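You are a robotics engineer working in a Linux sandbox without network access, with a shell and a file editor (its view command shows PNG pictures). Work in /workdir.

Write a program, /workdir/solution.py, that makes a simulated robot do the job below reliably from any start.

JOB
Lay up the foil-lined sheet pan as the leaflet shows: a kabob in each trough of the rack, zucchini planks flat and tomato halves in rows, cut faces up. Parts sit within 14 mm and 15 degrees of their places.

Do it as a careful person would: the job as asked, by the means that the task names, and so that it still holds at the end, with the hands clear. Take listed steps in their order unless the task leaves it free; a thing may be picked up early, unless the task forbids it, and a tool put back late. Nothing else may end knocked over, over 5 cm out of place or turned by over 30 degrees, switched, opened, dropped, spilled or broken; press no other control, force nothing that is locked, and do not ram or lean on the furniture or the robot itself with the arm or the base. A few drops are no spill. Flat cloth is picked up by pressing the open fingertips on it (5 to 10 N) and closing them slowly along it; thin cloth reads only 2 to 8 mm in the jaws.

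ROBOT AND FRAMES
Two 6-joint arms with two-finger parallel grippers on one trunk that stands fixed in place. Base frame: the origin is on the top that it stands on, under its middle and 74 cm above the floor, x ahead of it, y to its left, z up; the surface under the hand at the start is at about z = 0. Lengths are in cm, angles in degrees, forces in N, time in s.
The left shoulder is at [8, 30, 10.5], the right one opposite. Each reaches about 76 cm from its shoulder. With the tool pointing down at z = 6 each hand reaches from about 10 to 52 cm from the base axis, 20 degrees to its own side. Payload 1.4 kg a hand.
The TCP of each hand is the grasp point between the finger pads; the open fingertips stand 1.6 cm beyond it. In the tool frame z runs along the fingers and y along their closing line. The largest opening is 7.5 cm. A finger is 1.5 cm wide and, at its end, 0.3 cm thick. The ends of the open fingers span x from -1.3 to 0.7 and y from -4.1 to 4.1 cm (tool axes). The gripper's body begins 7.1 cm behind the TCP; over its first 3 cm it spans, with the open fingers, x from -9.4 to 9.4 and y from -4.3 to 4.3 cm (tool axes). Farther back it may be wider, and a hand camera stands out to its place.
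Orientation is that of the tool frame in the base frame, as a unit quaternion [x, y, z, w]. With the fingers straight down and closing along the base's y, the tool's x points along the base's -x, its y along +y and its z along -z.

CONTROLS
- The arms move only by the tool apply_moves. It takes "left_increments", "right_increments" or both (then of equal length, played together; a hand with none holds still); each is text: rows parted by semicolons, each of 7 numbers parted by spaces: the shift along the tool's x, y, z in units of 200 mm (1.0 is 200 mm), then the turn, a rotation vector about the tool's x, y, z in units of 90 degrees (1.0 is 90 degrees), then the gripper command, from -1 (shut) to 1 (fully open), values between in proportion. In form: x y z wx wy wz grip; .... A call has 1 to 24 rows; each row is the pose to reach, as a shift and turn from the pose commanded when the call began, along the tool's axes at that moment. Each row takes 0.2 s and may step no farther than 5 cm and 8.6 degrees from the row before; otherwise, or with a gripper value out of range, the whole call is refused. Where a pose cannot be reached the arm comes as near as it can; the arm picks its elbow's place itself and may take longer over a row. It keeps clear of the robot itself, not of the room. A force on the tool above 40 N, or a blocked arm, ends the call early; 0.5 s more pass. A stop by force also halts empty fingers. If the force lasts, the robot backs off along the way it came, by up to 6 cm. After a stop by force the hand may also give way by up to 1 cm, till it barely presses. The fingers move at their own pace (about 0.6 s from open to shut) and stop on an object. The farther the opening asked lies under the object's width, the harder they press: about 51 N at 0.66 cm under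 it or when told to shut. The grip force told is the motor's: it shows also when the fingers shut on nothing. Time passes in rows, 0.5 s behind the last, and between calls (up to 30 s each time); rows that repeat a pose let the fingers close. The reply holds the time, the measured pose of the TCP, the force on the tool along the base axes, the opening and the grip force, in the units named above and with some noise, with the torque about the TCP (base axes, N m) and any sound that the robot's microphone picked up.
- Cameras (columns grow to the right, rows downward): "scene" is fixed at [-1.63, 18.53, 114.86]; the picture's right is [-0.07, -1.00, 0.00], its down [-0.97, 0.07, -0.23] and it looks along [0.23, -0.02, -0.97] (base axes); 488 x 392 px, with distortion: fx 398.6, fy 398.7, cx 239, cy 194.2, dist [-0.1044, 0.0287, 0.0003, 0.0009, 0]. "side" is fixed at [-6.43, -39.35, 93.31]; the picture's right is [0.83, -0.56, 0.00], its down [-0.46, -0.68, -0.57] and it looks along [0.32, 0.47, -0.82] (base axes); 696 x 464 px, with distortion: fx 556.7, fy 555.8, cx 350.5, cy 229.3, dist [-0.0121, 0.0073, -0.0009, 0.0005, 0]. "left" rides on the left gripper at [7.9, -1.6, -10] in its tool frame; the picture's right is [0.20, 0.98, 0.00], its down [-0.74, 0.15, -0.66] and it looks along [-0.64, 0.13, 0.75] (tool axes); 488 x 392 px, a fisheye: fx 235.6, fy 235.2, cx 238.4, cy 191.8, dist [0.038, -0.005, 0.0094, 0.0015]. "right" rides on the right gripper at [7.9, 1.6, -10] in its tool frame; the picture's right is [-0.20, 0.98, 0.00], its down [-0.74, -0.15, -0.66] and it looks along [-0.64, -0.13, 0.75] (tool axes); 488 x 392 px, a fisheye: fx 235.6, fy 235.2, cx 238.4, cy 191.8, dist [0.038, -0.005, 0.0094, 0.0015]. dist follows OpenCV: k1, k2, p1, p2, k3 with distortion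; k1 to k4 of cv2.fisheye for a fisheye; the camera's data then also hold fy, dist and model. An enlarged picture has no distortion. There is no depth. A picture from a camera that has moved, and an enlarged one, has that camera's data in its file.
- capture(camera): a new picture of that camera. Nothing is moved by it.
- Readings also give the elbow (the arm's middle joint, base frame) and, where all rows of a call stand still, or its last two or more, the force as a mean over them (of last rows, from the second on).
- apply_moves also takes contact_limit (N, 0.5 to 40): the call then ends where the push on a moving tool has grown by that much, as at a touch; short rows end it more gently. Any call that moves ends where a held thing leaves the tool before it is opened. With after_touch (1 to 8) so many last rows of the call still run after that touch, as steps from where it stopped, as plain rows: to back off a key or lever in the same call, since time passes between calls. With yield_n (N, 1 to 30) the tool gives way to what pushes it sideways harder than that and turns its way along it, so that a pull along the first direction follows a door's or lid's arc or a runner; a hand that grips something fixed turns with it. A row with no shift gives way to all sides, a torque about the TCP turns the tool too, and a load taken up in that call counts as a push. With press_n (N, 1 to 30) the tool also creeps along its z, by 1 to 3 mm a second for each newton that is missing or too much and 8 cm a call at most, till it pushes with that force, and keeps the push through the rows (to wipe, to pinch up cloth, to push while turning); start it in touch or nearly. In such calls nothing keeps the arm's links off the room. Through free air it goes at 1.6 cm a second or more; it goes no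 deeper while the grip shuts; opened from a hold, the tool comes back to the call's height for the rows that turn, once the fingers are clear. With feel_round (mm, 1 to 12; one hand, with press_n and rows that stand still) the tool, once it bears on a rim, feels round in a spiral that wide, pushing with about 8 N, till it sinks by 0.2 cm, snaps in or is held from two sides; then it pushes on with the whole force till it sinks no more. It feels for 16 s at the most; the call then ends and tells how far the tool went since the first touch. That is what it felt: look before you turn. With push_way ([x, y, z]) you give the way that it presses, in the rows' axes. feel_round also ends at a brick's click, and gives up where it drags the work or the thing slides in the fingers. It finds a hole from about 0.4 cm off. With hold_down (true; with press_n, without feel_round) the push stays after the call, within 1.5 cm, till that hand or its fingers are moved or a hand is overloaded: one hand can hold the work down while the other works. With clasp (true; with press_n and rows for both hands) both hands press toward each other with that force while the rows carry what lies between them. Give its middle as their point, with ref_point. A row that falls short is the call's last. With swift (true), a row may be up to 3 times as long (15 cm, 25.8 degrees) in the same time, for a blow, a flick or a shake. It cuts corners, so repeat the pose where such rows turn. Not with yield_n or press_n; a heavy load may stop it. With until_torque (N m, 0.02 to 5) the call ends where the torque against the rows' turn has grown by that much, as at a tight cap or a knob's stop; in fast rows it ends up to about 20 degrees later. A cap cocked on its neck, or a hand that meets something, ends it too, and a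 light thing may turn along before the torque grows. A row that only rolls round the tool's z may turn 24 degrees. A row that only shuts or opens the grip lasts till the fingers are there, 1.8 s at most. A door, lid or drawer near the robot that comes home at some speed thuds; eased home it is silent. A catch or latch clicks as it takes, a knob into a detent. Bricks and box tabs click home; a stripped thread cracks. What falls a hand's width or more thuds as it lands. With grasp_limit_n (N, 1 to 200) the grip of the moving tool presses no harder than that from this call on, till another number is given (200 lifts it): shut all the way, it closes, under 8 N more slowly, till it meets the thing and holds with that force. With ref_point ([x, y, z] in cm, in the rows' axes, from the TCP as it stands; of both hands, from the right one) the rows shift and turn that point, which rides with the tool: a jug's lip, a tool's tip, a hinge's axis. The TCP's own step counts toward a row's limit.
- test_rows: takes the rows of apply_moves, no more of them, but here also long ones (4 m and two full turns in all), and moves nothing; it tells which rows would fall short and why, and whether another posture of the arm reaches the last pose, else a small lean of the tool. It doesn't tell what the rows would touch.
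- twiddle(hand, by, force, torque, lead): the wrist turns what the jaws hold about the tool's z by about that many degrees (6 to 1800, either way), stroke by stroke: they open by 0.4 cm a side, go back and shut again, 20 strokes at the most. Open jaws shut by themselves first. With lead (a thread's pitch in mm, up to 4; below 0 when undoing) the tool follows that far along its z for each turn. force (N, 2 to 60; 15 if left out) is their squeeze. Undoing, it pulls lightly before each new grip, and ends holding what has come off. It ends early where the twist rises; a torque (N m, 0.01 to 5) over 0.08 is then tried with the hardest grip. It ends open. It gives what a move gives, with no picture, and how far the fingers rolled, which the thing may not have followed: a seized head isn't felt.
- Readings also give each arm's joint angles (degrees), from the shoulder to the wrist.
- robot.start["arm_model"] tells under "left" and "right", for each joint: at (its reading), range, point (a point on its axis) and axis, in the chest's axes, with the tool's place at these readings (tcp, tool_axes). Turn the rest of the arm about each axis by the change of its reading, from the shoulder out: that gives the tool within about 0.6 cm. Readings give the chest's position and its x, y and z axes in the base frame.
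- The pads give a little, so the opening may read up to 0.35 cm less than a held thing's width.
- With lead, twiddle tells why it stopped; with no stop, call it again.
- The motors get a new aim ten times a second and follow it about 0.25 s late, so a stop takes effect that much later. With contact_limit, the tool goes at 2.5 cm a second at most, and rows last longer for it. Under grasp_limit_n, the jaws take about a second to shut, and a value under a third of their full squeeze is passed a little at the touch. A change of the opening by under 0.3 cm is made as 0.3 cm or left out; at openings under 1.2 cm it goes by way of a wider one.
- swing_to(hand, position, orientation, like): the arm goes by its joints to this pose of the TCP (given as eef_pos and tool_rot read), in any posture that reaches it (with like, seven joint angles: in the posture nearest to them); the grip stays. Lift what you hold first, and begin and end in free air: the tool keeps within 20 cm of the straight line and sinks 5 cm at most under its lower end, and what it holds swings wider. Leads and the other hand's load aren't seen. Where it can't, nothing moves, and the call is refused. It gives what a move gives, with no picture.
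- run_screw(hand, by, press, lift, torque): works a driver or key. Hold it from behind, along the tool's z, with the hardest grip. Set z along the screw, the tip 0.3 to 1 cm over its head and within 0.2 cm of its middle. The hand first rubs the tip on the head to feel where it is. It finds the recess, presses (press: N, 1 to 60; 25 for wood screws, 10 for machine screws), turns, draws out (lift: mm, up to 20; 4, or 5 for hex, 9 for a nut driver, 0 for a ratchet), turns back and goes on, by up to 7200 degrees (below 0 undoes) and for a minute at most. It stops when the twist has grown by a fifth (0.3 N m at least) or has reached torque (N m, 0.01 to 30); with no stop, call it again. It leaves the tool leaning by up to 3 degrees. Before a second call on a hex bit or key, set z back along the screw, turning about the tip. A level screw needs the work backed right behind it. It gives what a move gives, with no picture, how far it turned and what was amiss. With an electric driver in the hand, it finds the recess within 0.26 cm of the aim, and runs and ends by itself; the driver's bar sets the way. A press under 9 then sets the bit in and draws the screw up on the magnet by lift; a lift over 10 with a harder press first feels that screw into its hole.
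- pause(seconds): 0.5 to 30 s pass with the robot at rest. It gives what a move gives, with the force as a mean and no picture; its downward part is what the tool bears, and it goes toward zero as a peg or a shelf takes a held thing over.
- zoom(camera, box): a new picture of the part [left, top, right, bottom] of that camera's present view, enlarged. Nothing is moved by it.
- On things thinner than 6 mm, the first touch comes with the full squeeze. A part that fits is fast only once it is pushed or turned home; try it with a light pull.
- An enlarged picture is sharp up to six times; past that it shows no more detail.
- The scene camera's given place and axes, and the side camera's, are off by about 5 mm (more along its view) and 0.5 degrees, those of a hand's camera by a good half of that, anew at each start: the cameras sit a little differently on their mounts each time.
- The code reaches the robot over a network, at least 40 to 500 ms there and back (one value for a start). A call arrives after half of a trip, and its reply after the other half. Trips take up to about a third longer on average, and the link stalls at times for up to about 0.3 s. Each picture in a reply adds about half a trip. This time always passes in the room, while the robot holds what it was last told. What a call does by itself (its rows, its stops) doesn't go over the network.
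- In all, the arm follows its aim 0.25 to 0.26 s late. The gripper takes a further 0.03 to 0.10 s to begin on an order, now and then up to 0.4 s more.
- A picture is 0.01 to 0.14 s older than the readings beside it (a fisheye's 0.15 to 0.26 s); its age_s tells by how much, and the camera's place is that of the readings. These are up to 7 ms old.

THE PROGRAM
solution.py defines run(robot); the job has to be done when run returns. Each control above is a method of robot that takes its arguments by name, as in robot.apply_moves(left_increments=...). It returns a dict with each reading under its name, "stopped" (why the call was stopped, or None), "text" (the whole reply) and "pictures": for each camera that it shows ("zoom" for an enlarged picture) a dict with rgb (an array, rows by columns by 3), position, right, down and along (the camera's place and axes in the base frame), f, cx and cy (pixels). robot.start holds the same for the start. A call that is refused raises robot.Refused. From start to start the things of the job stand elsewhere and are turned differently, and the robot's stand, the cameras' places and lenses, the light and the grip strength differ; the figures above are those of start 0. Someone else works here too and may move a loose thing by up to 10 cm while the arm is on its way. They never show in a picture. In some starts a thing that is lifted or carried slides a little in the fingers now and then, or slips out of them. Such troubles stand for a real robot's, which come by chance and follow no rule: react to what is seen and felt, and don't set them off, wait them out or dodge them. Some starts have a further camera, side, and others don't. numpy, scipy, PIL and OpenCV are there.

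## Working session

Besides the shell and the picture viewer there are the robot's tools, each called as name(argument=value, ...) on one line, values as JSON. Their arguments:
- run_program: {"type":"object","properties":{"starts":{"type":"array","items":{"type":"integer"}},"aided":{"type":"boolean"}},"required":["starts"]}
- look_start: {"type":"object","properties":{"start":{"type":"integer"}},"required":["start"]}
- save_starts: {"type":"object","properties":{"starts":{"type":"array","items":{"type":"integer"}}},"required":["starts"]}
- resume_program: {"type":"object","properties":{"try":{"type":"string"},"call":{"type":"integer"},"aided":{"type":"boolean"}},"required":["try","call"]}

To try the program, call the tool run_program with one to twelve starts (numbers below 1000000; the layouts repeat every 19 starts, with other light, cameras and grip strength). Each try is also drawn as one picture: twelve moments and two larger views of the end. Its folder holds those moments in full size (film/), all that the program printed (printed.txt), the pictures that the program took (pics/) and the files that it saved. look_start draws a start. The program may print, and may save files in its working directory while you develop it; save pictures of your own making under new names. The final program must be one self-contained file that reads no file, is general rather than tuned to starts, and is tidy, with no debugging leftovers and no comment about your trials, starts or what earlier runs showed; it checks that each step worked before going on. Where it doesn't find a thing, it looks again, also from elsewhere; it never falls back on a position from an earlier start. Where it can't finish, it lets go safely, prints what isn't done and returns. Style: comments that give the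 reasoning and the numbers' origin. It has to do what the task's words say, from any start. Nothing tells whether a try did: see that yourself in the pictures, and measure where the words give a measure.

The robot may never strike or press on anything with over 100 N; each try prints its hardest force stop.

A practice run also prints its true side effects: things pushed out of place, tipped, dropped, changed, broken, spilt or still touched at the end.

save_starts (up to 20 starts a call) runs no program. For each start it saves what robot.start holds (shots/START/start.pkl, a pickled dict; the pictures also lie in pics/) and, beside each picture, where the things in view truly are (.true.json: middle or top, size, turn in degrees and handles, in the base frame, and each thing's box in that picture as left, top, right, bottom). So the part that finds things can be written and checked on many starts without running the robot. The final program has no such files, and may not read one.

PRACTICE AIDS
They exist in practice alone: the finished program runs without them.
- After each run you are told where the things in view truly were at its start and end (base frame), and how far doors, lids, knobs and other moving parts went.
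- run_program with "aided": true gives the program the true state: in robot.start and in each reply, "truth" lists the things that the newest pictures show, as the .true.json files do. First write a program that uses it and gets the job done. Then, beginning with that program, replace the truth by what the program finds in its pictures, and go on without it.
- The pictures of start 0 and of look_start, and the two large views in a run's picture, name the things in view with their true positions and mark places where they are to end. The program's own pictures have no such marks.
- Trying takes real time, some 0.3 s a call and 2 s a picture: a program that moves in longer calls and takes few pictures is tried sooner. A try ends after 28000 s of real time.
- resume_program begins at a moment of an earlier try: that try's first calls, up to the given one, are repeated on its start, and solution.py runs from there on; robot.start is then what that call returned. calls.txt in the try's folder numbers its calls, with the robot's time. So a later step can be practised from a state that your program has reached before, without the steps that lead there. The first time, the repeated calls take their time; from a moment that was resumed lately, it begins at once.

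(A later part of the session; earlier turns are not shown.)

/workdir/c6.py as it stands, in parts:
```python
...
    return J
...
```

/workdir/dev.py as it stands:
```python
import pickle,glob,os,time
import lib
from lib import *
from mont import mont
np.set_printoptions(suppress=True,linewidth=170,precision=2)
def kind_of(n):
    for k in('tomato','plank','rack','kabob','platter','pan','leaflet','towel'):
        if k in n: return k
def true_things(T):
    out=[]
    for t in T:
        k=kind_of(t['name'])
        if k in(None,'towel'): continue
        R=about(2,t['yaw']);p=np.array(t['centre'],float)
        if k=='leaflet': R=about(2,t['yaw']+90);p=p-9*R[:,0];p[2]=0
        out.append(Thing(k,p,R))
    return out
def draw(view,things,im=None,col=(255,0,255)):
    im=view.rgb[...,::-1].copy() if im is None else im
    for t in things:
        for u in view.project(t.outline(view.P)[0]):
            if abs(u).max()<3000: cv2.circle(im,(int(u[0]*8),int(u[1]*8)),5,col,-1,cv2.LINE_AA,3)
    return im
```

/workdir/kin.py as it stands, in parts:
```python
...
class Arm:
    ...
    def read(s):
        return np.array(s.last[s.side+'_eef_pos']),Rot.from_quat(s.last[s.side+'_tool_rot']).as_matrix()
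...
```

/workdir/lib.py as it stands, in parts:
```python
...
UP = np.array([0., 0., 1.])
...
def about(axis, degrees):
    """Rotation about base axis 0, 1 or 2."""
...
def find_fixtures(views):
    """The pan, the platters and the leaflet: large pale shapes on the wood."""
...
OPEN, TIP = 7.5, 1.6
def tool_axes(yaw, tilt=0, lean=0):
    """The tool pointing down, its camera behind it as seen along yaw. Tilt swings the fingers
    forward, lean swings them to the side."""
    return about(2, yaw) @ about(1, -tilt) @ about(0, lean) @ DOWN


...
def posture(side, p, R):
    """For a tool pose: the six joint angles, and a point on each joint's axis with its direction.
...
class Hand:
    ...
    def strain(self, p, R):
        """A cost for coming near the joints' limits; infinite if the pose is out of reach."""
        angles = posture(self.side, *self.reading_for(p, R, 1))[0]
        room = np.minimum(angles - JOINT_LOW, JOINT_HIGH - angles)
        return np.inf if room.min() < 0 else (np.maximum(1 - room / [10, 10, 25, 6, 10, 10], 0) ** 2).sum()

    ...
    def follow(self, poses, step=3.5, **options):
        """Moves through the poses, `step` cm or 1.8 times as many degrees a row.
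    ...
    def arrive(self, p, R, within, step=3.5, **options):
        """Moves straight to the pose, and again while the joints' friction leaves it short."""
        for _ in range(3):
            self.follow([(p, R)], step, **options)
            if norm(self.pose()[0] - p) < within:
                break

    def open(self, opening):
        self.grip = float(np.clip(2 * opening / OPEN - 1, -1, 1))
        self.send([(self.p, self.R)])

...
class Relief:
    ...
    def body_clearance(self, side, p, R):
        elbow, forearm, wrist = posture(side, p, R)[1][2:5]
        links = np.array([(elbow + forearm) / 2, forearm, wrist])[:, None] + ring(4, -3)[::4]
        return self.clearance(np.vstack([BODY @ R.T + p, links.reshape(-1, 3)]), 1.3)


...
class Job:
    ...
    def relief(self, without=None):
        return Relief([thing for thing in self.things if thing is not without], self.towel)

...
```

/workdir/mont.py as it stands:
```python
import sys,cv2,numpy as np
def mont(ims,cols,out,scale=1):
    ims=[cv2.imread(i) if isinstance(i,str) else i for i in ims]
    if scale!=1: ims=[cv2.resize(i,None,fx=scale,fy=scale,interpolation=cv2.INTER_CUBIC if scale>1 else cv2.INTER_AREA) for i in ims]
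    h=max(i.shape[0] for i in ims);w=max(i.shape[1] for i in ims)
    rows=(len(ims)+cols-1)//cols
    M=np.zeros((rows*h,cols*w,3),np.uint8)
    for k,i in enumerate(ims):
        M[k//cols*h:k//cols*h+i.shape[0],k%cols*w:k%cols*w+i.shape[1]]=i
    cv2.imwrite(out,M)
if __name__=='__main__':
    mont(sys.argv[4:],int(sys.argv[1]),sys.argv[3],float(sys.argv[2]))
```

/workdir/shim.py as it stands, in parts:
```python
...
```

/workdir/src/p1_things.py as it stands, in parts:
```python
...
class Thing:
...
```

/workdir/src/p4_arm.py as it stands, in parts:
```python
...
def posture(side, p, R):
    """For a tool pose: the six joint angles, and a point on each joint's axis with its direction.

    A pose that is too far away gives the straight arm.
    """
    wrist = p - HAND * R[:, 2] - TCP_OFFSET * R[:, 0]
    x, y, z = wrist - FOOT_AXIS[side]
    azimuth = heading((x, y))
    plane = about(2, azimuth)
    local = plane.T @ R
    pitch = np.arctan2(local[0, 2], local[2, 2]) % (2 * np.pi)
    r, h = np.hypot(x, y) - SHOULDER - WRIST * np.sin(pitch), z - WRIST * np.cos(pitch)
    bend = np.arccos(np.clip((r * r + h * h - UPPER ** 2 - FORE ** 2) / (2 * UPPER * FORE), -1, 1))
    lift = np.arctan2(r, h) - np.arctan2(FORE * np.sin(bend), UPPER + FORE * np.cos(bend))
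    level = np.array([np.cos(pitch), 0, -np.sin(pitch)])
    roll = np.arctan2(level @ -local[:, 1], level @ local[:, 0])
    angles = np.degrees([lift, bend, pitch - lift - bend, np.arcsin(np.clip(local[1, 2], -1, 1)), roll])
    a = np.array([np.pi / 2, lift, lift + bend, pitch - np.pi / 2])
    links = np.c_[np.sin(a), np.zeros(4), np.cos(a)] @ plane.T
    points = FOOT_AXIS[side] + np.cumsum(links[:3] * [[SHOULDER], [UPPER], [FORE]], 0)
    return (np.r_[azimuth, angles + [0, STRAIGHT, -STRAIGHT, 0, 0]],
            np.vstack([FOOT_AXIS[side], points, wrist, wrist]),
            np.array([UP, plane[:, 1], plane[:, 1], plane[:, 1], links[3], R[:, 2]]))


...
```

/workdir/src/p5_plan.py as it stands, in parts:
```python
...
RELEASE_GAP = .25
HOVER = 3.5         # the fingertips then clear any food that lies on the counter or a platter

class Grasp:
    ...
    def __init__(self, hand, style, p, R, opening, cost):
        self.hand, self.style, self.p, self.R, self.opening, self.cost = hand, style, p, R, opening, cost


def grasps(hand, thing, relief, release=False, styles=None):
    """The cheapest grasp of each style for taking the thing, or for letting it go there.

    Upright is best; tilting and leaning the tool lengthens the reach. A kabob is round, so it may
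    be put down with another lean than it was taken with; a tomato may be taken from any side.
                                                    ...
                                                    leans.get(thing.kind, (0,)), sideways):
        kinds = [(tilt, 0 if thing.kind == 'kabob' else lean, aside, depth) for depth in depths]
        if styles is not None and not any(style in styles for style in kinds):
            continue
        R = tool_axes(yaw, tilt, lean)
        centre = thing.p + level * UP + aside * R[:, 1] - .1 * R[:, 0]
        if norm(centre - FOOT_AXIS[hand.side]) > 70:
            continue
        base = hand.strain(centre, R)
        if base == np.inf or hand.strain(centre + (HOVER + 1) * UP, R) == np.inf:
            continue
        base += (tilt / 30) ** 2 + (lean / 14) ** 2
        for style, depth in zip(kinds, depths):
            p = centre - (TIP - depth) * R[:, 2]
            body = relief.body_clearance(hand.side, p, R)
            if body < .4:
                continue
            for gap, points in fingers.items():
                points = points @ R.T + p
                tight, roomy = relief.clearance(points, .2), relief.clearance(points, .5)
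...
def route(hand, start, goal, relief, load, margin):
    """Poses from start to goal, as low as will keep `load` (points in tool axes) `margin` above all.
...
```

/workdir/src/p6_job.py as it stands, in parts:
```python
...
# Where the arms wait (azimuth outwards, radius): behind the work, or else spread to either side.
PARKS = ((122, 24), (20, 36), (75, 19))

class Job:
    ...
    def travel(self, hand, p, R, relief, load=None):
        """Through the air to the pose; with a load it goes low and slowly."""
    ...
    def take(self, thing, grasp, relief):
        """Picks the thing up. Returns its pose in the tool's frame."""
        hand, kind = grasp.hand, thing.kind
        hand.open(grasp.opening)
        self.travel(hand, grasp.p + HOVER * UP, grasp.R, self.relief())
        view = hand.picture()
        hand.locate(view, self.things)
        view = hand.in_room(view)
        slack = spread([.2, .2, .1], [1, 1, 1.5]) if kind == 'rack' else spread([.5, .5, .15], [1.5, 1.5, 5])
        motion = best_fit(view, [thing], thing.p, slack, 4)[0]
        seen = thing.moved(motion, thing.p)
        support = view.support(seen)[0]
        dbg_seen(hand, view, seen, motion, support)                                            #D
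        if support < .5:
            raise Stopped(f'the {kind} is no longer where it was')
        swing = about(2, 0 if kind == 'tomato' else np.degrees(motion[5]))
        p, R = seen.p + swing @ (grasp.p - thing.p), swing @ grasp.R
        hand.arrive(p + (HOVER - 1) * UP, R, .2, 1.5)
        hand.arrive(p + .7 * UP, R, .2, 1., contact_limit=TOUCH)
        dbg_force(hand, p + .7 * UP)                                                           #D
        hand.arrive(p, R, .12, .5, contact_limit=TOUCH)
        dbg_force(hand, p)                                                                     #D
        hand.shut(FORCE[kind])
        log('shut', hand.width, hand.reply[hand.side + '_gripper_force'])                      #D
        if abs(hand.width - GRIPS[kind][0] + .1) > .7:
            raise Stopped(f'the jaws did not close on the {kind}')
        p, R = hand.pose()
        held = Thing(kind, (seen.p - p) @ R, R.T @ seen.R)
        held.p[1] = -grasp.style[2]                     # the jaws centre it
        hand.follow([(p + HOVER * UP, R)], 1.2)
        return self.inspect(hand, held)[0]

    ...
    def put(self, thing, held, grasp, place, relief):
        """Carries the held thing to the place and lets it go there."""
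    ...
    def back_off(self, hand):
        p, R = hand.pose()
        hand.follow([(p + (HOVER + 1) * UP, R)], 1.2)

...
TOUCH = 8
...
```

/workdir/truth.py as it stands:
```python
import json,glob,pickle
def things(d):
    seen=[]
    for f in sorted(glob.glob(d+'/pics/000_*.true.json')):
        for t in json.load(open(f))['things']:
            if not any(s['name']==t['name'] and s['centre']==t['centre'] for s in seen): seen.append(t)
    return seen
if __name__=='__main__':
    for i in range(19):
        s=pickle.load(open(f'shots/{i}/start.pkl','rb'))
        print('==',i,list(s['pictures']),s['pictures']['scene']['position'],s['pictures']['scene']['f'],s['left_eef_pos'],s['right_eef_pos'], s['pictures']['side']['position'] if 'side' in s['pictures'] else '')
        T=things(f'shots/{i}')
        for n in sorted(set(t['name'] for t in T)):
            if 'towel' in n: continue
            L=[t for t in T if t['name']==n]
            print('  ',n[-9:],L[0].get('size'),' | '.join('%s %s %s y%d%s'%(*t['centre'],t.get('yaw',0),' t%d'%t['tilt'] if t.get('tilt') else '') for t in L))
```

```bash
                    place = empty[0]
                relief = self.relief(thing)
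                for plan in plans(self.hands, self.things, relief, thing, place)[:1]:
                    options.append((plan[0] + norm(thing.p - place.p) / 10, thing, relief, *plan[1:]))
            return min(options, key=lambda option: option[0])[1:] if options else None

    def work(self):
        self.survey()
        for hand in self.hands:
            self.calibrate(hand)
        for _ in range(ROUNDS):
            self.survey()
            move = self.next_move()
            if move is None:
                break
            thing, relief, take, put, place = move
            log('MOVE', thing.kind, thing.p, thing.yaw, '->', place.p, take.hand.side, take.style, take.opening, take.cost, put.cost)  #D
            try:
                self.put(thing, self.take(thing, take, relief), put, place, relief)
            except Stopped as reason:
                print(f'Trying the {thing.kind} again: {reason}')
                take.hand.open(take.hand.width + .8)
                self.back_off(take.hand)


TOUCH = 8
ROUNDS = 24


def run(robot):
    Job(robot).work()
EOF
cat > shim.py <<'EOF'
import pickle,time,traceback
np.set_printoptions(suppress=True,linewidth=170,precision=2)
LOG=open('log.txt','w');STATE={'n':0,'truth':None,'t':0};REC=[]
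def log(*a):
    print('%4d %3d'%(STATE['t'],STATE['n']),*[round(float(x),2) if isinstance(x,(float,np.floating)) else x for x in a],file=LOG,flush=True)
def _draw(view,things,im=None,col=(255,0,255)):
    im=view.rgb[...,::-1].copy() if im is None else im
    for t in things:
        for u in view.project(t.outline(view.P)[0]):
            if abs(u).max()<3000: cv2.circle(im,(int(u[0]*8),int(u[1]*8)),5,col,-1,cv2.LINE_AA,3)
    return im
def dbg_locate(hand,view,near,motion,p,score,cov):
    log('  locate',hand.side,'m',motion*[1,1,1,57,57,57],'score',score,'sd',np.sqrt(cov[:3,:3].trace()/3))
    cv2.imwrite('%03d_loc.jpg'%STATE['n'],_draw(view,[t.moved(motion,p) for t in near]))
def dbg_seen(hand,view,seen,motion,support):
    log('  seen',seen.kind,seen.p,'m',motion*[1,1,1,57,57,57],'support',support)
    cv2.imwrite('%03d_seen.jpg'%STATE['n'],_draw(view,[seen],col=(0,255,255)))
def dbg_force(hand,p):
    log('  at',hand.pose()[0]-p,'F',hand.reply[hand.side+'_wrist_force'])
def dbg_survey(job,views):
    ch=Chart(.2)
    for v in views:
        for i,c in enumerate('bgr'): v.maps[c]=v.rgb[...,2-i].astype(np.float32)
    m=ch.mosaic(views,'bgr',2);im=np.dstack([m[c] for c in 'bgr']).astype(np.uint8)
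    im[tuple(ch.index(job.towel[::7]).T)]=(255,255,0)
    for t in job.things:
        P=t.outline(job.scene.P)[0];r=P-job.scene.P;P=job.scene.P+r*((2-job.scene.P[2])/r[:,2:])
        im[tuple(ch.index(P).T)]=(255,0,255) if t.kind not in FOOD else (0,0,0) if t.kind=='plank' else (255,255,255)
    cv2.imwrite('%03d_survey.jpg'%STATE['n'],im[::-1,::-1])
    log('survey',' '.join('%s(%.1f %.1f %d%s)'%(t.kind[:3],*t.p[:2],t.yaw,' q%.2f'%t.q if hasattr(t,'q') and t.q<.6 else '') for t in sorted(job.things,key=lambda t:t.kind)))
    REC.append((STATE['n'],[(t.kind,t.p,t.R) for t in job.things],job.towel[::3],[(h.causes,h.finger_shift()) for h in job.hands]))
    pickle.dump(REC,open('rec.pkl','wb'))
class _Robot:
    def __init__(s,r): s.r=r;s.start=r.start;s.Refused=r.Refused;s.truth={}
    def __getattr__(s,name):
        f=getattr(s.r,name)
        def call(**k):
            STATE['n']+=1
            r=f(**k)
            STATE['t']=r.get('time_s',STATE['t'])
            if r.get('truth'): s.truth[STATE['n']]=r['truth']
            if r.get('stopped'): log('  STOPPED',r['stopped'],r['text'][-400:].replace('\n',' | '))
            for line in r.get('text','').split('\n'):
                if 'sound' in line or 'short' in line: log('  TEXT',line[:200])
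            return r
        return call
_run=run
def run(robot):
    r=_Robot(robot)
    try: _run(r)
    except Exception: log(traceback.format_exc());print(traceback.format_exc()[-600:])
    finally: pickle.dump(r.truth,open('truth.pkl','wb'))
EOF
cat > build.py <<'EOF'
import glob,sys,re
parts=sorted(glob.glob('/workdir/src/p*.py'))
src=''.join(open(p).read() for p in parts)
clean=''.join(l for l in src.splitlines(True) if not l.rstrip().endswith('#D'))
open('/workdir/lib.py','w').write(src+'\ndef log(*a): pass\ndbg_locate=dbg_seen=dbg_force=dbg_survey=log\n')
if sys.argv[1:]==['final']: open('/workdir/solution.py','w').write(clean)
elif len(sys.argv)>1: open('/workdir/solution.py','w').write(src+''.join('\n'+open(a).read() for a in sys.argv[1:]))
EOF
python3 build.py && cat > c6.py <<'EOF'
from dev import *
from truth import things
import kin,sys
for i in range(5):
    p=np.array([30,20,5.])+np.random.randn(3)*3;R=tool_axes(*np.random.randn(3)*[40,15,15])
    assert np.allclose(posture('left',p,R)[0],kin.ik('left',p,R),atol=.01),(posture('left',p,R)[0],kin.ik('left',p,R))
class FR:
    def __init__(s,st): s.start=st
def layout(n):
    st=pickle.load(open(f'shots/{n}/start.pkl','rb'));J=Job(FR(st));T=things(f'shots/{n}');J.things=true_things(T)
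    pan=J.all('pan')[0]
    if not J.all('leaflet'): J.things+=[t for t in find_fixtures([J.scene]) if t.kind=='leaflet']
    tw=[t for t in T if 'towel' in t['name']]
    if tw: J.towel=grid(np.arange(-9,9,.2),np.arange(-9,9,.2),[0])+tw[0]['centre']
    return J
if __name__=='__main__':
  for n in map(int,sys.argv[1:]):
    J=layout(n);print('==',n,[t.p for t in J.all('leaflet')])
    for k in range(20):
        t0=time.time();m=J.next_move()
        if m is None: break
        thing,relief,take,put,place=m;h=take.hand
        az=122*(1 if h.side=='left' else -1);park=(np.r_[FOOT_AXIS[h.side][:2]+24*about(2,az)[:2,0],13],tool_axes(az))
        held=(thing.hull()-take.p)@take.R
        r=[route(h,park,(take.p+HOVER*UP,take.R),J.relief(),finger_points(take.opening),2),route(h,(take.p+HOVER*UP,take.R),(put.p+HOVER*UP,put.R),relief,np.vstack([finger_points(4),held]),1),route(h,(put.p+(HOVER+1)*UP,put.R),park,relief,finger_points(5),2)]
        relay=not any(J.fits(place,q) for q in J.places(thing.kind))
        if relay or take.cost+put.cost>1.5 or None in r: print(thing.kind,thing.p[:2],'RELAY %s'%place.p[:2] if relay else '',h.side[0],np.array(take.style),np.array([tool_angles(take.R)[2],take.opening,take.cost,put.cost]),[x and round(float(max(p[2] for p,_ in x)),1) for x in r],round(time.time()-t0,1))
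        J.things=[t for t in J.things if t is not thing]+[place]
    print(k,'moves')
EOF
python3 c6.py 14 2 7
```

```text
Traceback (most recent call last):
  File "/workdir/c6.py", line 6, in <module>
    assert np.allclose(posture('left',p,R)[0],kin.ik('left',p,R),atol=.01),(posture('left',p,R)[0],kin.ik('left',p,R))
           ~~~~~~~~~~~^^^^^^^^^^^^^^^^^^^^^^^^^^^^^^^^^^^^^^^^^^^^^^^^^^^^
AssertionError: (array([-25.05,  47.19,  63.28, 103.56,  -1.22, -33.58]), array([-25.05,  47.19,  63.28, 103.56,  -1.22,  33.58]))
```

```bash
cd /workdir && sed -i 's/level @ -local\[:, 1\]/level @ local[:, 1]/' src/p4_arm.py && python3 build.py && python3 c6.py 14 2 7
```

```text
== 14 [array([54.04,  8.1 ,  0.  ])]
kabob [63.1 39.7]  l [18.   0.   0.   0.3] [-22.     4.3    4.79   1.26] [13.0, 8.6, 13.0] 0.6
plank [ 36.1 -18.4]  r [18.  0.  0.  1.] [0.   5.7  0.36 1.19] [13.0, 6.0, None] 1.6
plank [ 42.7 -19.2]  r [10.  0.  0.  1.] [0.   5.7  0.11 0.74] [13.0, 6.0, None] 1.3
plank [ 49.3 -18.4]  r [0. 0. 0. 1.] [0.   4.9  0.24 0.6 ] [13.0, 6.0, None] 0.8
tomato [ 30.9 -29.5]  r [0.  0.  0.  1.2] [0.  6.6 0.  0. ] [13.0, 6.3, None] 1.8
tomato [ 62.9 -20.8]  r [31.   0.   0.   1.2] [0.   6.6  1.07 1.07] [13.0, 6.2, None] 1.1
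tomato [ 59.9 -36. ]  r [25.   0.   0.   1.2] [0.   6.6  0.69 0.69] [13.0, 6.3, None] 0.8
12 moves
== 2 [array([ 77.47, -54.5 ,   0.  ])]
kabob [68.8 40.6]  l [40.   0.   0.   0.3] [-28.     3.7    8.24   2.68] [13.0, 8.4, 13.0] 2.7
plank [ 41.7 -17.7]  r [18.  0.  0.  1.] [0.   5.7  0.36 0.36] [13.0, 6.0, None] 1.9
plank [ 48.3 -17. ]  r [10.  0.  0.  1.] [0.   4.9  0.35 0.74] [13.0, 6.0, None] 1.1
plank [ 31.5 -14. ]  r [0.   0.   0.   0.75] [0.   4.3  1.22 0.97] [13.0, 6.2, None] 0.8
tomato [ 29.7 -27.9]  r [0.  0.  0.  1.2] [0.  6.6 0.  0. ] [13.0, 6.3, None] 2.0
tomato [ 51.9 -39.1]  r [0.  0.  0.  1.2] [0.  6.6 0.  0. ] [13.0, 6.2, None] 1.4
tomato [ 66.3 -26.8]  r [36.   0.   0.   1.2] [0.   6.6  1.44 1.44] [13.0, 6.2, None] 0.9
12 moves
== 7 [array([54.43, 17.71,  0.  ])]
kabob [57.8 54. ]  l [0.  0.  0.  0.6] [22.    3.7   4.1   0.45] [13.0, 7.3, 13.0] 1.4
kabob [41.7 65.7]  l [25.   0.   0.   0.3] [-8.    5.1   2.33  1.59] [13.0, 8.6, 13.0] 1.0
kabob [50.7 68.2]  l [0.  0.  0.  0.6] [22.    3.7   4.11  0.45] [13.0, 8.3, 13.0] 0.6
plank [49.3 -8.4] RELAY [21.5 12.5] r [10.  0.  0.  1.] [0.   4.9  0.35 0.11] [13.0, 6.0, None] 1.8
plank [11.   1.9]  l [ 0. -7.  0.  1.] [-7.    5.7   0.71  0.85] [None, 6.0, 13.0] 1.3
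plank [ 42.5 -18.9] RELAY [21.5 10. ] r [0. 0. 0. 1.] [0.  5.7 0.  0. ] [13.0, 6.0, None] 0.9
tomato [ 30.9 -19.5]  r [25.   0.   0.   1.2] [0.   6.6  0.69 0.69] [13.0, 6.3, None] 2.0
tomato [ 44.4 -27.1]  r [-10.    0.    0.    1.2] [-0.    6.6   0.11  0.23] [13.0, 6.2, None] 1.5
tomato [ 59.6 -12.9]  r [31.   0.   0.   1.2] [0.   6.6  1.07 1.07] [13.0, 7.2, None] 1.0
14 moves
```

```bash
cd /workdir && cat > c7.py <<'EOF'
from c6 import *
J=layout(14);h=J.hands[1];rel=J.relief()
for r in(17,19,22,24):
  for z in(9,13,16):
    az=-90;p=np.r_[FOOT_AXIS['right'][:2]+r*about(2,az)[:2,0],z];R=tool_axes(az)
    print(r,z,posture('right',p,R)[0],h.strain(p,R),rel.body_clearance('right',p,R))
for r in(40,44,47):
  for z in(2,6,9,13):
    p=np.r_[6+r,-30,z];print(r,z,posture('right',p,tool_axes(0))[0][1:4])
EOF
python3 c7.py
```

```text
17 9 [-90.   -12.29 123.47  68.81   0.     0.  ] 0.0 15.6
17 13 [-90.   -12.73 114.71  78.02   0.     0.  ] 0.0 18.645508554339287
17 16 [-90.   -12.14 107.41  84.74   0.     0.  ] 0.9140526697273001 20.17473763585967
19 9 [-90.    -7.77 119.79  67.98   0.     0.  ] 0.0 15.6
19 13 [-90.    -8.33 111.15  77.18   0.     0.  ] 0.0 19.6
19 16 [-90.    -7.84 103.89  83.95   0.     0.  ] 0.6799726526598203 22.6
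22 9 [-90.    -1.16 113.72  67.44   0.     0.  ] 0.0 -83.4
22 13 [-90.    -1.8  105.22  76.58   0.     0.  ] 0.0 -79.4
22 16 [-90.    -1.37  97.97  83.4    0.     0.  ] 0.5376561582580073 -76.4
24 9 [-90.     3.17 109.31  67.52   0.     0.  ] 0.0 -83.4
24 13 [-90.     2.54 100.85  76.61   0.     0.  ] 0.0 -79.4
24 16 [-90.     2.98  93.56  83.46   0.     0.  ] 0.553455235782236 -76.4
40 2 [41.59 71.78 66.63]
40 6 [40.58 64.34 75.07]
40 9 [40.96 56.89 82.15]
40 13 [43.95 42.45 93.61]
44 2 [53.32 50.98 75.7 ]
44 6 [54.65 39.38 85.97]
44 9 [61.77 18.5  99.72]
44 13 [ 60.23  13.77 106.  ]
47 2 [72.53 13.77 93.7 ]
47 6 [68.41 13.77 97.82]
47 9 [ 65.47  13.77 100.76]
47 13 [ 61.75  13.77 104.48]
```

```bash
cd /workdir && python3 - <<'EOF'
s=open('src/p5_plan.py').read()
s=s.replace("""        self.hand, self.style, self.p, self.R, self.opening, self.cost = hand, style, p, R, opening, cost
""","""        self.hand, self.style, self.p, self.R, self.opening, self.cost = hand, style, p, R, opening, cost


def back(R, height):
    \"\"\"The shift backwards along the fingers that raises the tool by that height.\"\"\"
    return R[:, 2] * height / R[2, 2]
""")
s=s.replace("""        base = hand.strain(centre, R)
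        if base == np.inf or hand.strain(centre + (HOVER + 1) * UP, R) == np.inf:
            continue
""","""        # An empty hand comes and goes along its fingers; a load goes straight up and down.
        p = centre - (TIP - depths[0]) * R[:, 2]
        base = hand.strain(p, R)
        if base == np.inf or np.inf in (hand.strain(p + (HOVER + 1 if release else LIFT) * UP, R),
                                        hand.strain(p + back(R, HOVER + 1), R)):
            continue
""")
s=s.replace("HOVER = 3.5 ","LIFT = 1.5\nHOVER = 3.5 ")
open('src/p5_plan.py','w').write(s)
s=open('src/p6_job.py').read()
s=s.replace("PARKS = ((122, 24)","PARKS = ((125, 22)")
s=s.replace("self.travel(hand, grasp.p + HOVER * UP, grasp.R, self.relief())","self.travel(hand, grasp.p + back(grasp.R, HOVER), grasp.R, self.relief())")
s=s.replace("""        hand.arrive(p + (HOVER - 1) * UP, R, .2, 1.5)
        hand.arrive(p + .7 * UP, R, .2, 1., contact_limit=TOUCH)
        dbg_force(hand, p + .7 * UP)  ""","""        hand.arrive(p + back(R, HOVER - 1), R, .2, 1.5)
        hand.arrive(p + back(R, .7), R, .2, 1., contact_limit=TOUCH)
        dbg_force(hand, p + back(R, .7))""")
s=s.replace("hand.follow([(p + HOVER * UP, R)], 1.2)","hand.follow([(p + LIFT * UP, R), (p + LIFT * UP + back(R, HOVER - LIFT), R)], 1.)")
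s=s.replace("hand.follow([(p + (HOVER + 1) * UP, R)], 1.2)","hand.follow([(p + back(R, HOVER + 1), R)], 1.2)")
open('src/p6_job.py','w').write(s)
s=open('c6.py').read()
s=s.replace("122","125").replace("+24*","+22*").replace("park,(take.p+HOVER*UP","park,(take.p+back(take.R,HOVER)").replace("route(h,(take.p+HOVER*UP","route(h,(take.p+LIFT*UP+back(take.R,2)").replace("put.p+(HOVER+1)*UP","put.p+back(put.R,HOVER+1)")
s=s.replace("J.things+=[t for t in find_fixtures([J.scene]) if t.kind=='leaflet']","J.things+=[t for t in find_fixtures([J.scene]) if t.kind=='leaflet' and abs(t.p[0]-pan.p[0]-18)<4] or [Thing('leaflet',[pan.p[0]+18,pan.p[1],0],np.eye(3))]")
open('c6.py','w').write(s)
EOF
python3 build.py shim.py && (python3 c6.py 0 1 2 3 4 5 6 7 8 9 > o1.txt & python3 c6.py 10 11 12 13 14 15 16 17 18 > o2.txt; wait; cat o1.txt o2.txt | grep -v "^==" | awk '{print}' | cut -c1-130)
```

```text
tomato [ 53.8 -11.7]  r [18.   0.   0.   1.2] [0.   6.6  0.36 0.36] [13.0, 6.3, None] 1.3
12 moves
kabob [59.2 43.8]  l [25.   0.   0.   0.9] [0.   5.1  0.81 1.29] [13.0, 8.0, 13.0] 0.7
12 moves
kabob [60.  34.3]  l [40.   0.   0.   0.6] [-15.     5.1    3.96   2.26] [13.0, 8.2, 13.0] 2.0
4 moves
plank [11.2 -7.9]  r [31.  0.  0.  1.] [-0.    5.7   1.15  1.67] [13.0, 6.0, 13.0] 0.9
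tomato [ 59.1 -30.4]  r [31.   0.   0.   1.2] [-0.    6.6   1.07  1.07] [13.0, 6.2, 13.0] 0.7
12 moves
12 moves
plank [ 16.2 -28.3]  r [ 0.  14.   0.   0.5] [14.    5.7   1.96  2.5 ] [None, 6.5, 13.0] 1.2
tomato [ 65.5 -31. ]  r [31.   0.   0.   1.2] [0.   6.6  1.37 1.07] [13.0, 6.2, 13.0] 0.7
12 moves
kabob [61.6 33.5]  l [0.  0.  0.  0.6] [15.    5.1   1.95  0.45] [13.0, 8.3, 13.0] 0.6
12 moves
kabob [57.8 54. ]  l [0.  0.  0.  0.6] [15.    5.1   2.21  0.45] [13.0, 7.3, 13.0] 1.4
kabob [50.7 68.2]  l [-10.    0.    0.    0.6] [15.    4.3   2.22  0.56] [13.0, 12.3, 13.0] 1.1
kabob [41.7 65.7]  l [25.   0.   0.   0.3] [-8.    5.1   2.33  1.59] [13.0, 8.6, 13.0] 0.6
plank [49.3 -8.4] RELAY [21.5 12.5] r [10.  0.  0.  1.] [0.   4.9  0.35 0.11] [13.0, 6.0, 13.0] 1.5
plank [11.   1.9]  l [ 0. -7.  0.  1.] [-7.    5.7   0.71  0.85] [None, 6.0, 13.0] 1.4
plank [ 42.5 -18.9] RELAY [21.5 10. ] r [0. 0. 0. 1.] [0.  5.7 0.  0. ] [13.0, 6.0, 13.0] 0.7
14 moves
kabob [52.8 68.3]  l [36.   0.   0.   0.9] [-0.    5.1   1.44  1.62] [13.0, 8.0, 13.0] 0.9
kabob [60.9 51.5]  l [0.  0.  0.  0.6] [22.    3.7   4.1   0.45] [13.0, 8.3, 13.0] 0.5
plank [42.7 -9.2] RELAY [19. 10.] r [0. 0. 0. 1.] [0.  5.7 0.  0. ] [13.0, 6.0, 13.0] 1.3
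plank [49.3 -8.4] RELAY [19.  12.5] r [10.  0.  0.  1.] [0.   4.9  0.35 0.11] [13.0, 6.0, 13.0] 0.9
10 moves
tomato [ 61.1 -21.6]  r [25.   0.   0.   1.2] [0.   6.   0.85 0.69] [13.0, 6.3, 13.0] 0.6
12 moves
kabob [60.7 25.3]  l [25.   0.   0.   0.9] [8.   4.3  1.74 0.72] [13.0, 8.0, 13.0] 0.7
plank [ 35.8 -25.8]  r [0.   7.   0.   0.75] [7.   5.7  0.72 1.23] [13.0, 6.2, 13.0] 1.4
plank [ 23.9 -30.3]  r [ 0. -7.  0.  1.] [-7.    4.9   0.85  0.85] [13.0, 6.0, 13.0] 0.7
12 moves
plank [  8.9 -12.3]  l [0. 0. 0. 1.] [0.  5.7 0.  0.6] [None, 6.0, 13.0] 1.4
12 moves
kabob [61.6 50.8]  l [0.  0.  0.  0.3] [-22.     4.3    3.72   0.9 ] [13.0, 8.6, 13.0] 0.6
plank [ 41.2 -14.4] RELAY [21.5 10. ] r [0. 0. 0. 1.] [0.  5.7 0.  0. ] [13.0, 6.0, 13.0] 1.5
plank [ 28.  -15.1]  l [18.  0.  0.  1.] [0.   4.9  0.6  0.96] [13.0, 6.0, 13.0] 1.1
plank [ 47.7 -13.2]  r [18.  0.  0.  1.] [0.   4.9  0.6  0.96] [13.0, 6.0, 13.0] 0.7
13 moves
kabob [61.5 52.1]  l [36.   0.   0.   0.9] [-0.    5.1   1.44  1.62] [13.0, 8.0, 13.0] 0.7
plank [49.3 -8.4]  r [25.  0.  0.  1.] [0.   4.9  0.95 1.29] [13.0, 6.0, 13.0] 1.1
12 moves
kabob [63.1 39.7]  l [18.   0.   0.   0.3] [-22.     4.3    4.79   1.26] [13.0, 8.6, 13.0] 0.6
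plank [ 36.1 -18.4]  r [18.  0.  0.  1.] [0.   5.7  0.36 1.19] [13.0, 6.0, 13.0] 1.5
tomato [ 62.9 -20.8]  r [31.   0.   0.   1.2] [0.   6.6  1.07 1.07] [13.0, 6.2, 13.0] 1.2
12 moves
plank [ 31.2 -25.2]  r [0.   7.   0.   0.75] [7.   5.7  0.72 1.23] [13.0, 6.2, 13.0] 1.0
plank [ 61.6 -32.1]  r [ 10.  -14.    0.    0.5] [-14.     5.7    2.3    2.04] [13.0, 6.5, 13.0] 0.7
12 moves
plank [13.  -7.2]  l [0. 0. 0. 1.] [0.  5.7 0.  0.6] [None, 6.0, 13.0] 1.3
11 moves
0 moves
kabob [40.7 70.9]  l [25.   0.   0.   0.9] [0.   5.1  0.81 0.72] [13.0, 8.0, 13.0] 0.6
12 moves
```

run_program(starts=[14], aided=true)

```text
start 14: the program ran to its end; ended at 872 s after 523 calls; force stops 0; side effects: none; picture: runs/010_start14/film.png
truly, at the start (base frame, cm): foil-lined sheet pan middle [37.6, 8.1, 1.2], turned 6.0 degrees; kabob rack middle [31.6, 39.2, 1.7], turned 1.0 degrees; shaped beef kabob middle [41.4, 62.8, 1.5], turned -58.0 degrees; zucchini plank middle [13.5, 1.7, 0.9], turned -101.0 degrees; shaped beef kabob middle [45.3, 42.1, 1.9], turned -1.0 degrees; zucchini plank middle [36.1, -18.4, 1.3], turned -93.0 degrees; shaped beef kabob middle [46.0, 36.7, 1.9], turned 3.0 degrees; zucchini plank middle [42.7, -19.2, 1.3], turned -88.0 degrees; shaped beef kabob middle [63.1, 39.7, 1.5], turned -120.0 degrees; zucchini plank middle [49.3, -18.4, 1.3], turned -95.0 degrees; tomato half middle [30.9, -29.5, 1.6], turned -90.0 degrees; tomato half middle [62.9, -20.8, 1.2], turned 15.0 degrees; tomato half middle [59.9, -36.0, 1.2], turned 34.0 degrees; vegetable platter middle [39.4, -23.5, 0.6], turned -90.0 degrees; meat platter middle [38.4, 39.3, 0.6], turned -89.0 degrees; checked tea towel middle [35.6, -54.0, 1.8], its own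 corners [[32.6, -46.0, 0.1], [26.8, -51.8, 1.8], [42.5, -64.5, 0.1], [49.5, -49.7, 0.1]], 33% lying open
truly, at the end (base frame, cm): foil-lined sheet pan middle [37.6, 8.1, 1.2], turned 6.0 degrees; kabob rack middle [36.1, 15.9, 1.7], turned -84.0 degrees; shaped beef kabob middle [41.4, 62.8, 1.5], turned -58.0 degrees; zucchini plank middle [13.5, 1.7, 0.9], turned -101.0 degrees; shaped beef kabob middle [45.3, 42.1, 1.9], turned -1.0 degrees; zucchini plank middle [36.1, -18.4, 1.3], turned -93.0 degrees; shaped beef kabob middle [43.3, 16.5, 2.9], turned -84.0 degrees; zucchini plank middle [42.7, -19.2, 1.3], turned -88.0 degrees; shaped beef kabob middle [63.1, 39.7, 1.5], turned -120.0 degrees; zucchini plank middle [49.3, -18.4, 1.3], turned -95.0 degrees; tomato half middle [30.9, -29.5, 1.6], turned -90.0 degrees; tomato half middle [62.9, -20.8, 1.2], turned 15.0 degrees; tomato half middle [59.9, -36.0, 1.2], turned 34.0 degrees; meat platter middle [38.4, 39.3, 0.6], turned -89.0 degrees; leaflet middle [64.9, 8.0, 13.3], turned -90.0 degrees; vegetable platter middle [39.4, -23.5, 0.6], turned -90.0 degrees
Trying the rack again: stopped in row 3 (left hand): the force on the tool changed by as much as was asked; the commanded pose now lies on the row's line, as far along as the tool got
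Trying the rack again: the jaws did not close on the rack
Trying the rack again: the jaws did not close on the rack
Trying the rack again: the jaws did not close on the rack
Trying the rack again: stopped in row 3 (left hand): the force on the tool changed by as much as was asked; the commanded pose now lies on the row's line, as far along as the tool got
Trying the rack again: stopped in row 3 (left hand): the force on the tool changed by as much as was asked; the commanded pose now lies on the row's line, as far along as the tool got
Trying the rack again: stopped in row 3 (left hand): the force on the tool changed by as much as was asked; the commanded pose now lies on the row's line, as far along as the tool got
Trying the rack again: stopped in row 3 (left hand): the force on the tool changed by as much as was asked; the commanded pose now lies on the row's line, as far along as the tool got
Trying the rack again: stopped in row 3 (left hand): the force on the tool changed by as much as was asked; the commanded pose now lies on the row's line, as far along as the tool got
Trying the rack again: stopped in row 3 (left hand): the force on the tool changed by as much as was asked; the commanded pose now lies on the row's line, as far along as the tool got
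Trying the rack again: the rack is no longer where it was
Trying the rack again: the rack is no longer where it was
Trying the rack again: stopped in row 3 (left hand): the force on the tool changed by as much as was asked; the commanded pose now lies on the row's line, as far along as the tool got
Trying the rack again: stopped in row 1 (left hand): the held thing left the tool; the commanded pose is now the measured one
Trying the rack again: the jaws did not close on the rack
Trying the rack again: stopped in row 3 (left hand): the force on the tool changed by as much as was asked; the commanded pose now lies on the row's line, as far along as the tool got
Trying the rack again: stopped in row 3 (left hand): the force on the tool changed by as much as was asked; the commanded pose now lies on the row's line, as far along as the tool got
Trying the rack again: the rack is no longer where it was
Trying the rack again: the rack is no longer where it was
Trying the rack again: the jaws did not close on the rack
```

```bash
cd /workdir && cut -c1-210 runs/010_start14/log.txt | grep -v "survey" | head -75; grep -c survey runs/010_start14/log.txt
```

```text
  12  10 rack match 1.98
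  21  12   locate left m [ 1.25  0.25  0.28 -1.11 -1.65 -2.19] score 111.09 sd 1.18
  25  14   locate left m [ 0.22 -0.11 -0.03  0.14 -0.47 -0.31] score 128.09 sd 0.36
  29  16   locate left m [ 0.08 -0.34 -0.   -0.4   0.36 -0.55] score 76.45 sd 0.32
  34  18   locate left m [-0.02  0.06 -0.07  0.08  0.01 -0.06] score 40.58 sd 0.29
  50  23   locate right m [ 1.02 -0.4  -0.35  0.89  3.62  1.82] score 80.93 sd 1.18
  54  25   locate right m [-0.1  -0.09 -0.08  0.33  0.17  0.37] score 124.53 sd 0.37
  57  27   locate right m [ 0.44  0.12  0.39 -0.49  0.25  0.07] score 114.05 sd 0.27
  61  29   locate right m [ 0.17  0.23  0.21 -0.14  0.4   0.17] score 90.21 sd 0.27
  67  37 rack match 1.98
  67  37 MOVE rack [30.45 39.18  1.7 ] 0.62 -> [35.86 16.22  1.55] left (0, 0, np.float64(2.36), 1.0) 4.1 0.0 0.0
  78  40   locate left m [-0.17  0.19 -0.05 -0.17  0.29 -0.19] score 84.96 sd 0.23
  78  40   seen rack [30.37 39.2   1.71] m [-0.08  0.02  0.01  0.09  0.49  0.28] support 0.91
  81  42   at [-0.    0.03  0.05] F [0.1, 0.7, 0.9]
  84  45   at [-0.04  0.1   0.02] F [0.9, -1.0, 0.0]
  87  47 shut 3.35 25.5
  89  49   seen rack [ 0.14 -2.36  0.81] m [ 0.09 -0.04 -0.07 -0.1   0.46  0.03] support 0.84
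  97  52   seen rack [ 0.09 -2.35  0.86] m [-0.05  0.01  0.06  0.25  0.1  -0.08] support 0.8
  97  52   locate left m [ 0.12 -0.28 -0.08 -0.41 -0.44 -0.11] score 17.55 sd 0.24
 100  54   at [0.06 0.   0.01] F [-0.1, -0.3, -1.3]
 103  57   at [-0.16  0.1  -0.03] F [-0.9, 0.6, 0.0]
 104  58 opened 4.06
 115  68 rack match 1.67
 115  68 MOVE rack [32.66 15.46  1.55] 96.76 -> [35.84 16.24  1.55] left (0, 0, np.float64(-2.36), 1.0) 4.1 0.0 0.0
 129  72   locate left m [-0.    0.19 -0.03  0.14  0.17  0.38] score 48.17 sd 0.23
 129  72   seen rack [32.66 15.46  1.55] m [-0.    0.01 -0.    0.29 -0.36  0.07] support 0.57
 132  74   at [-0.05  0.04  0.01] F [-0.2, 0.1, 1.5]
 134  75   STOPPED stopped in row 3 (left hand): the force on the tool changed by as much as was asked; the commanded pose now lies on the row's line, as far along as the tool got [-123.2, -3.2, 0.0, 107.0, 79.
 145  86 rack match 1.71
 145  86 MOVE rack [32.45 15.59  2.09] 95.5 -> [35.84 16.24  1.55] left (0, 0, np.float64(-2.36), 1.0) 4.1 0.0 0.0
 159  90   locate left m [-0.13  0.08 -0.06 -0.04  0.1   0.58] score 41.53 sd 0.2
 159  90   seen rack [32.45 15.54  2.07] m [-0.01 -0.05 -0.02 -0.03  0.55  0.67] support 0.55
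 162  92   at [ 0.01  0.15 -0.11] F [-1.5, 0.7, -0.9]
 166  95   at [ 0.21  0.03 -0.08] F [1.0, -0.2, 2.0]
 170  97 shut 0.71 31.0
 181 108 rack match 1.75
 181 108 MOVE rack [32.36 15.58  2.09] 95.71 -> [35.84 16.28  1.55] left (0, 0, np.float64(-2.36), 1.0) 4.1 0.0 0.0
 196 112   locate left m [-0.05  0.11 -0.09 -0.14  0.04  0.46] score 42.87 sd 0.2
 196 112   seen rack [32.35 15.5   2.04] m [-0.   -0.07 -0.05 -0.    0.31  0.57] support 0.55
 198 114   at [ 0.03 -0.06  0.18] F [-0.2, 0.2, 0.3]
 202 117   at [ 0.25  0.03 -0.07] F [0.3, 0.7, 4.4]
 206 119 shut 0.61 32.6
 218 130 rack match 1.77
 218 130 MOVE rack [32.29 15.67  2.09] 94.94 -> [35.84 16.27  1.55] left (0, 0, np.float64(-2.36), 1.0) 4.1 0.0 0.0
 232 134   locate left m [ 0.03  0.07 -0.05 -0.05  0.15  0.46] score 43.26 sd 0.19
 232 134   seen rack [32.28 15.59  2.04] m [-0.01 -0.07 -0.05 -0.14  0.38  1.01] support 0.52
 235 136   at [-0.02  0.06  0.14] F [-1.0, 0.0, 0.3]
 239 139   at [ 0.23  0.06 -0.05] F [-0.6, 0.2, 1.6]
 244 141 shut 0.52 26.6
 255 152 rack match 1.75
 255 152 MOVE rack [32.23 15.62  1.55] 95.48 -> [35.84 16.25  1.55] left (0, 0, np.float64(-2.36), 1.0) 4.1 0.0 0.0
 269 156   locate left m [0.04 0.07 0.05 0.14 0.1  0.42] score 50.6 sd 0.19
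 269 156   seen rack [32.23 15.57  1.58] m [-0.   -0.05  0.03  0.33  0.07  0.48] support 0.6
 272 158   at [-0.08  0.03 -0.07] F [-0.4, -0.4, 1.1]
 274 159   STOPPED stopped in row 3 (left hand): the force on the tool changed by as much as was asked; the commanded pose now lies on the row's line, as far along as the tool got -123.2, -3.1, 0.0, 106.9, 79.4
 285 170 rack match 1.8
 285 170 MOVE rack [32.14 15.65  1.55] 94.85 -> [35.84 16.25  1.55] left (0, 0, np.float64(-2.36), 1.0) 4.1 0.0 0.0
 299 174   locate left m [0.04 0.02 0.03 0.07 0.13 0.47] score 47.15 sd 0.18
 299 174   seen rack [32.13 15.65  1.56] m [-0.    0.    0.01  0.07 -0.09  0.42] support 0.58
 302 176   at [-0.03 -0.06 -0.02] F [0.1, 1.1, 0.7]
 304 177   STOPPED stopped in row 3 (left hand): the force on the tool changed by as much as was asked; the commanded pose now lies on the row's line, as far along as the tool got -123.1, -3.1, 0.0, 106.9, 79.4
 316 188 rack match 1.83
 316 188 MOVE rack [31.96 15.6   1.55] 95.16 -> [35.84 16.26  1.55] left (0, 0, np.float64(-2.36), 1.0) 4.1 0.0 0.0
 330 192   locate left m [ 0.08  0.06 -0.   -0.13  0.08  0.18] score 44.16 sd 0.18
 330 192   seen rack [31.99 15.58  1.53] m [ 0.03 -0.03 -0.02 -0.16 -0.1   0.31] support 0.55
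 333 194   at [ 0.01 -0.13  0.02] F [0.9, 0.3, 1.3]
 334 195   STOPPED stopped in row 3 (left hand): the force on the tool changed by as much as was asked; the commanded pose now lies on the row's line, as far along as the tool got -123.1, -3.1, 0.0, 106.9, 79.4
 346 206 rack match 1.84
 346 206 MOVE rack [31.78 15.68  1.55] 94.55 -> [35.84 16.26  1.55] left (0, 0, np.float64(-2.36), 1.0) 4.1 0.0 0.0
 360 210   locate left m [ 0.03 -0.01  0.05  0.09  0.11  0.47] score 41.47 sd 0.18
 360 210   seen rack [31.76 15.6   1.58] m [-0.02 -0.08  0.03  0.27 -0.08  1.19] support 0.55
 364 212   at [0.04 0.02 0.1 ] F [-0.1, 0.1, -0.6]
 365 213   STOPPED stopped in row 3 (left hand): the force on the tool changed by as much as was asked; the commanded pose now lies on the row's line, as far along as the tool got -123.1, -3.1, 0.0, 106.9, 79.4
 377 224 rack match 1.74
 377 224 MOVE rack [31.64 15.8   1.55] 93.95 -> [35.84 16.25  1.55] left (0, 0, np.float64(-2.36), 1.0) 4.1 0.0 0.0
25
```

```bash
cd /workdir/runs/010_start14 && ls pics | grep png | sed -n 20,50p | tr '\n' ' '; python3 ../../mont.py 3 1.1 ../../v/a.png pics/068_zoom.png 049_seen.jpg 052_loc.jpg 072_seen.jpg 040_seen.jpg $(ls pics/*zoom.png | tail -1)
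```

```text
040_zoom.png 041_zoom.png 042_zoom.png 043_zoom.png 044_zoom.png 045_zoom.png 046_zoom.png 051_left.png 062_left.png 066_left.png 079_zoom.png 080_zoom.png 081_zoom.png 082_zoom.png 083_zoom.png 084_zoom.png 085_zoom.png 090_left.png 100_zoom.png 101_zoom.png 102_zoom.png 103_zoom.png 104_zoom.png 105_zoom.png 106_zoom.png 112_left.png 126_zoom.png 127_zoom.png 128_zoom.png 129_zoom.png 130_zoom.png [ WARN:0@0.007] global loadsave.cpp:275 findDecoder imread_('pics/068_zoom.png'): can't open/read file: check file path/integrity
Traceback (most recent call last):
  File "/workdir/runs/010_start14/../../mont.py", line 12, in <module>
    mont(sys.argv[4:],int(sys.argv[1]),sys.argv[3],float(sys.argv[2]))
    ~~~~^^^^^^^^^^^^^^^^^^^^^^^^^^^^^^^^^^^^^^^^^^^^^^^^^^^^^^^^^^^^^^
  File "/workdir/runs/010_start14/../../mont.py", line 4, in mont
    if scale!=1: ims=[cv2.resize(i,None,fx=scale,fy=scale,interpolation=cv2.INTER_CUBIC if scale>1 else cv2.INTER_AREA) for i in ims]
                      ~~~~~~~~~~^^^^^^^^^^^^^^^^^^^^^^^^^^^^^^^^^^^^^^^^^^^^^^^^^^^^^^^^^^^^^^^^^^^^^^^^^^^^^^^^^^^^^^^
cv2.error: OpenCV(4.12.0) /io/opencv/modules/imgproc/src/resize.cpp:4208: error: (-215:Assertion failed) !ssize.empty() in function 'resize'
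```

View /workdir/v/a.png

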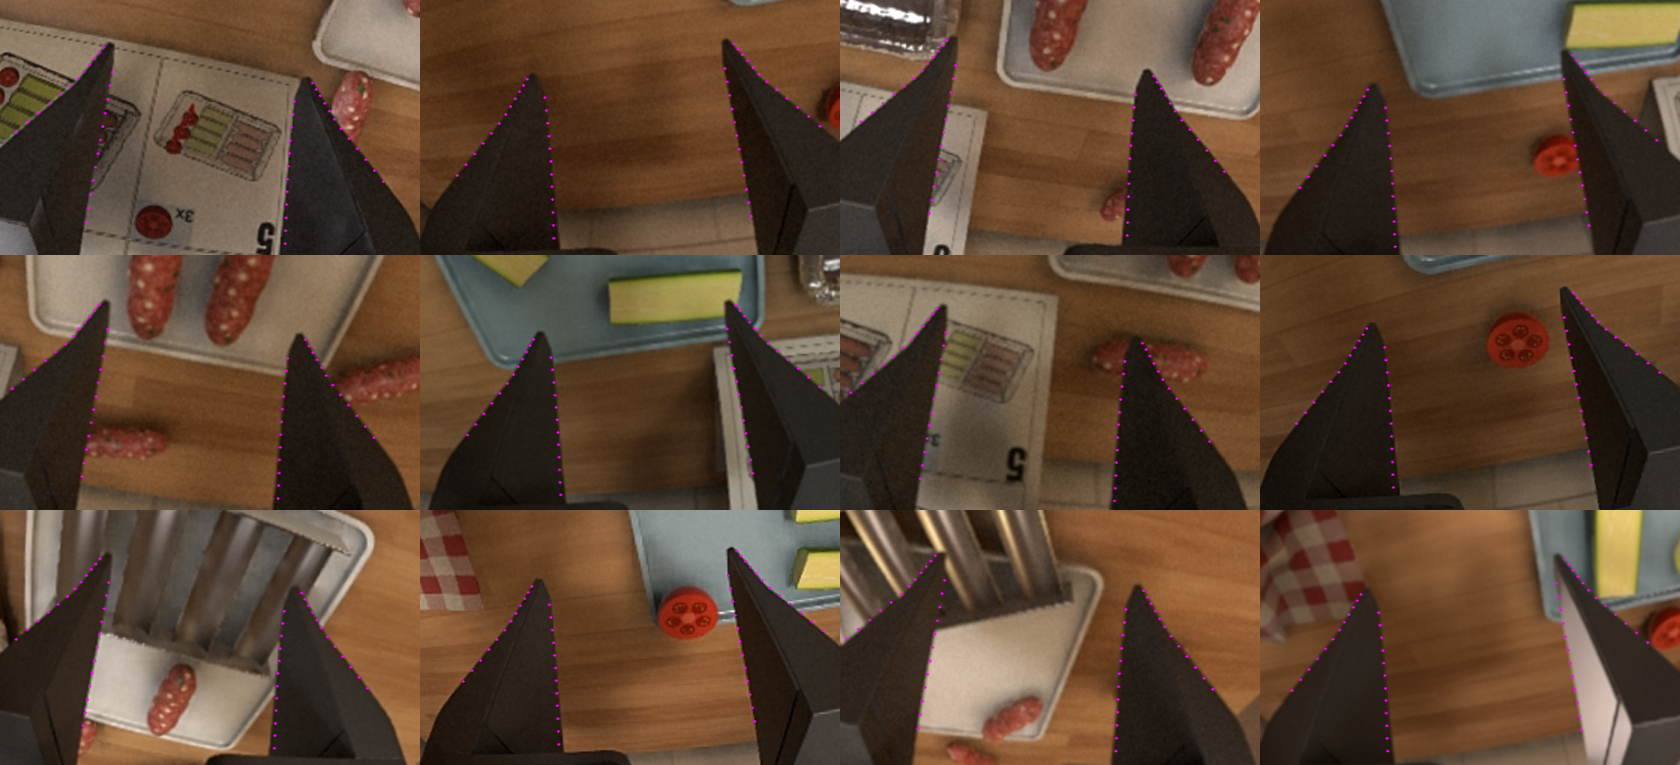

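```bash
cd /workdir/runs/010_start14 && python3 ../../mont.py 3 1.1 ../../v/c.png pics/085_zoom.png 049_seen.jpg 052_loc.jpg 072_seen.jpg 040_seen.jpg $(ls pics/*zoom.png | tail -1) && echo ok
```

```text
ok
```

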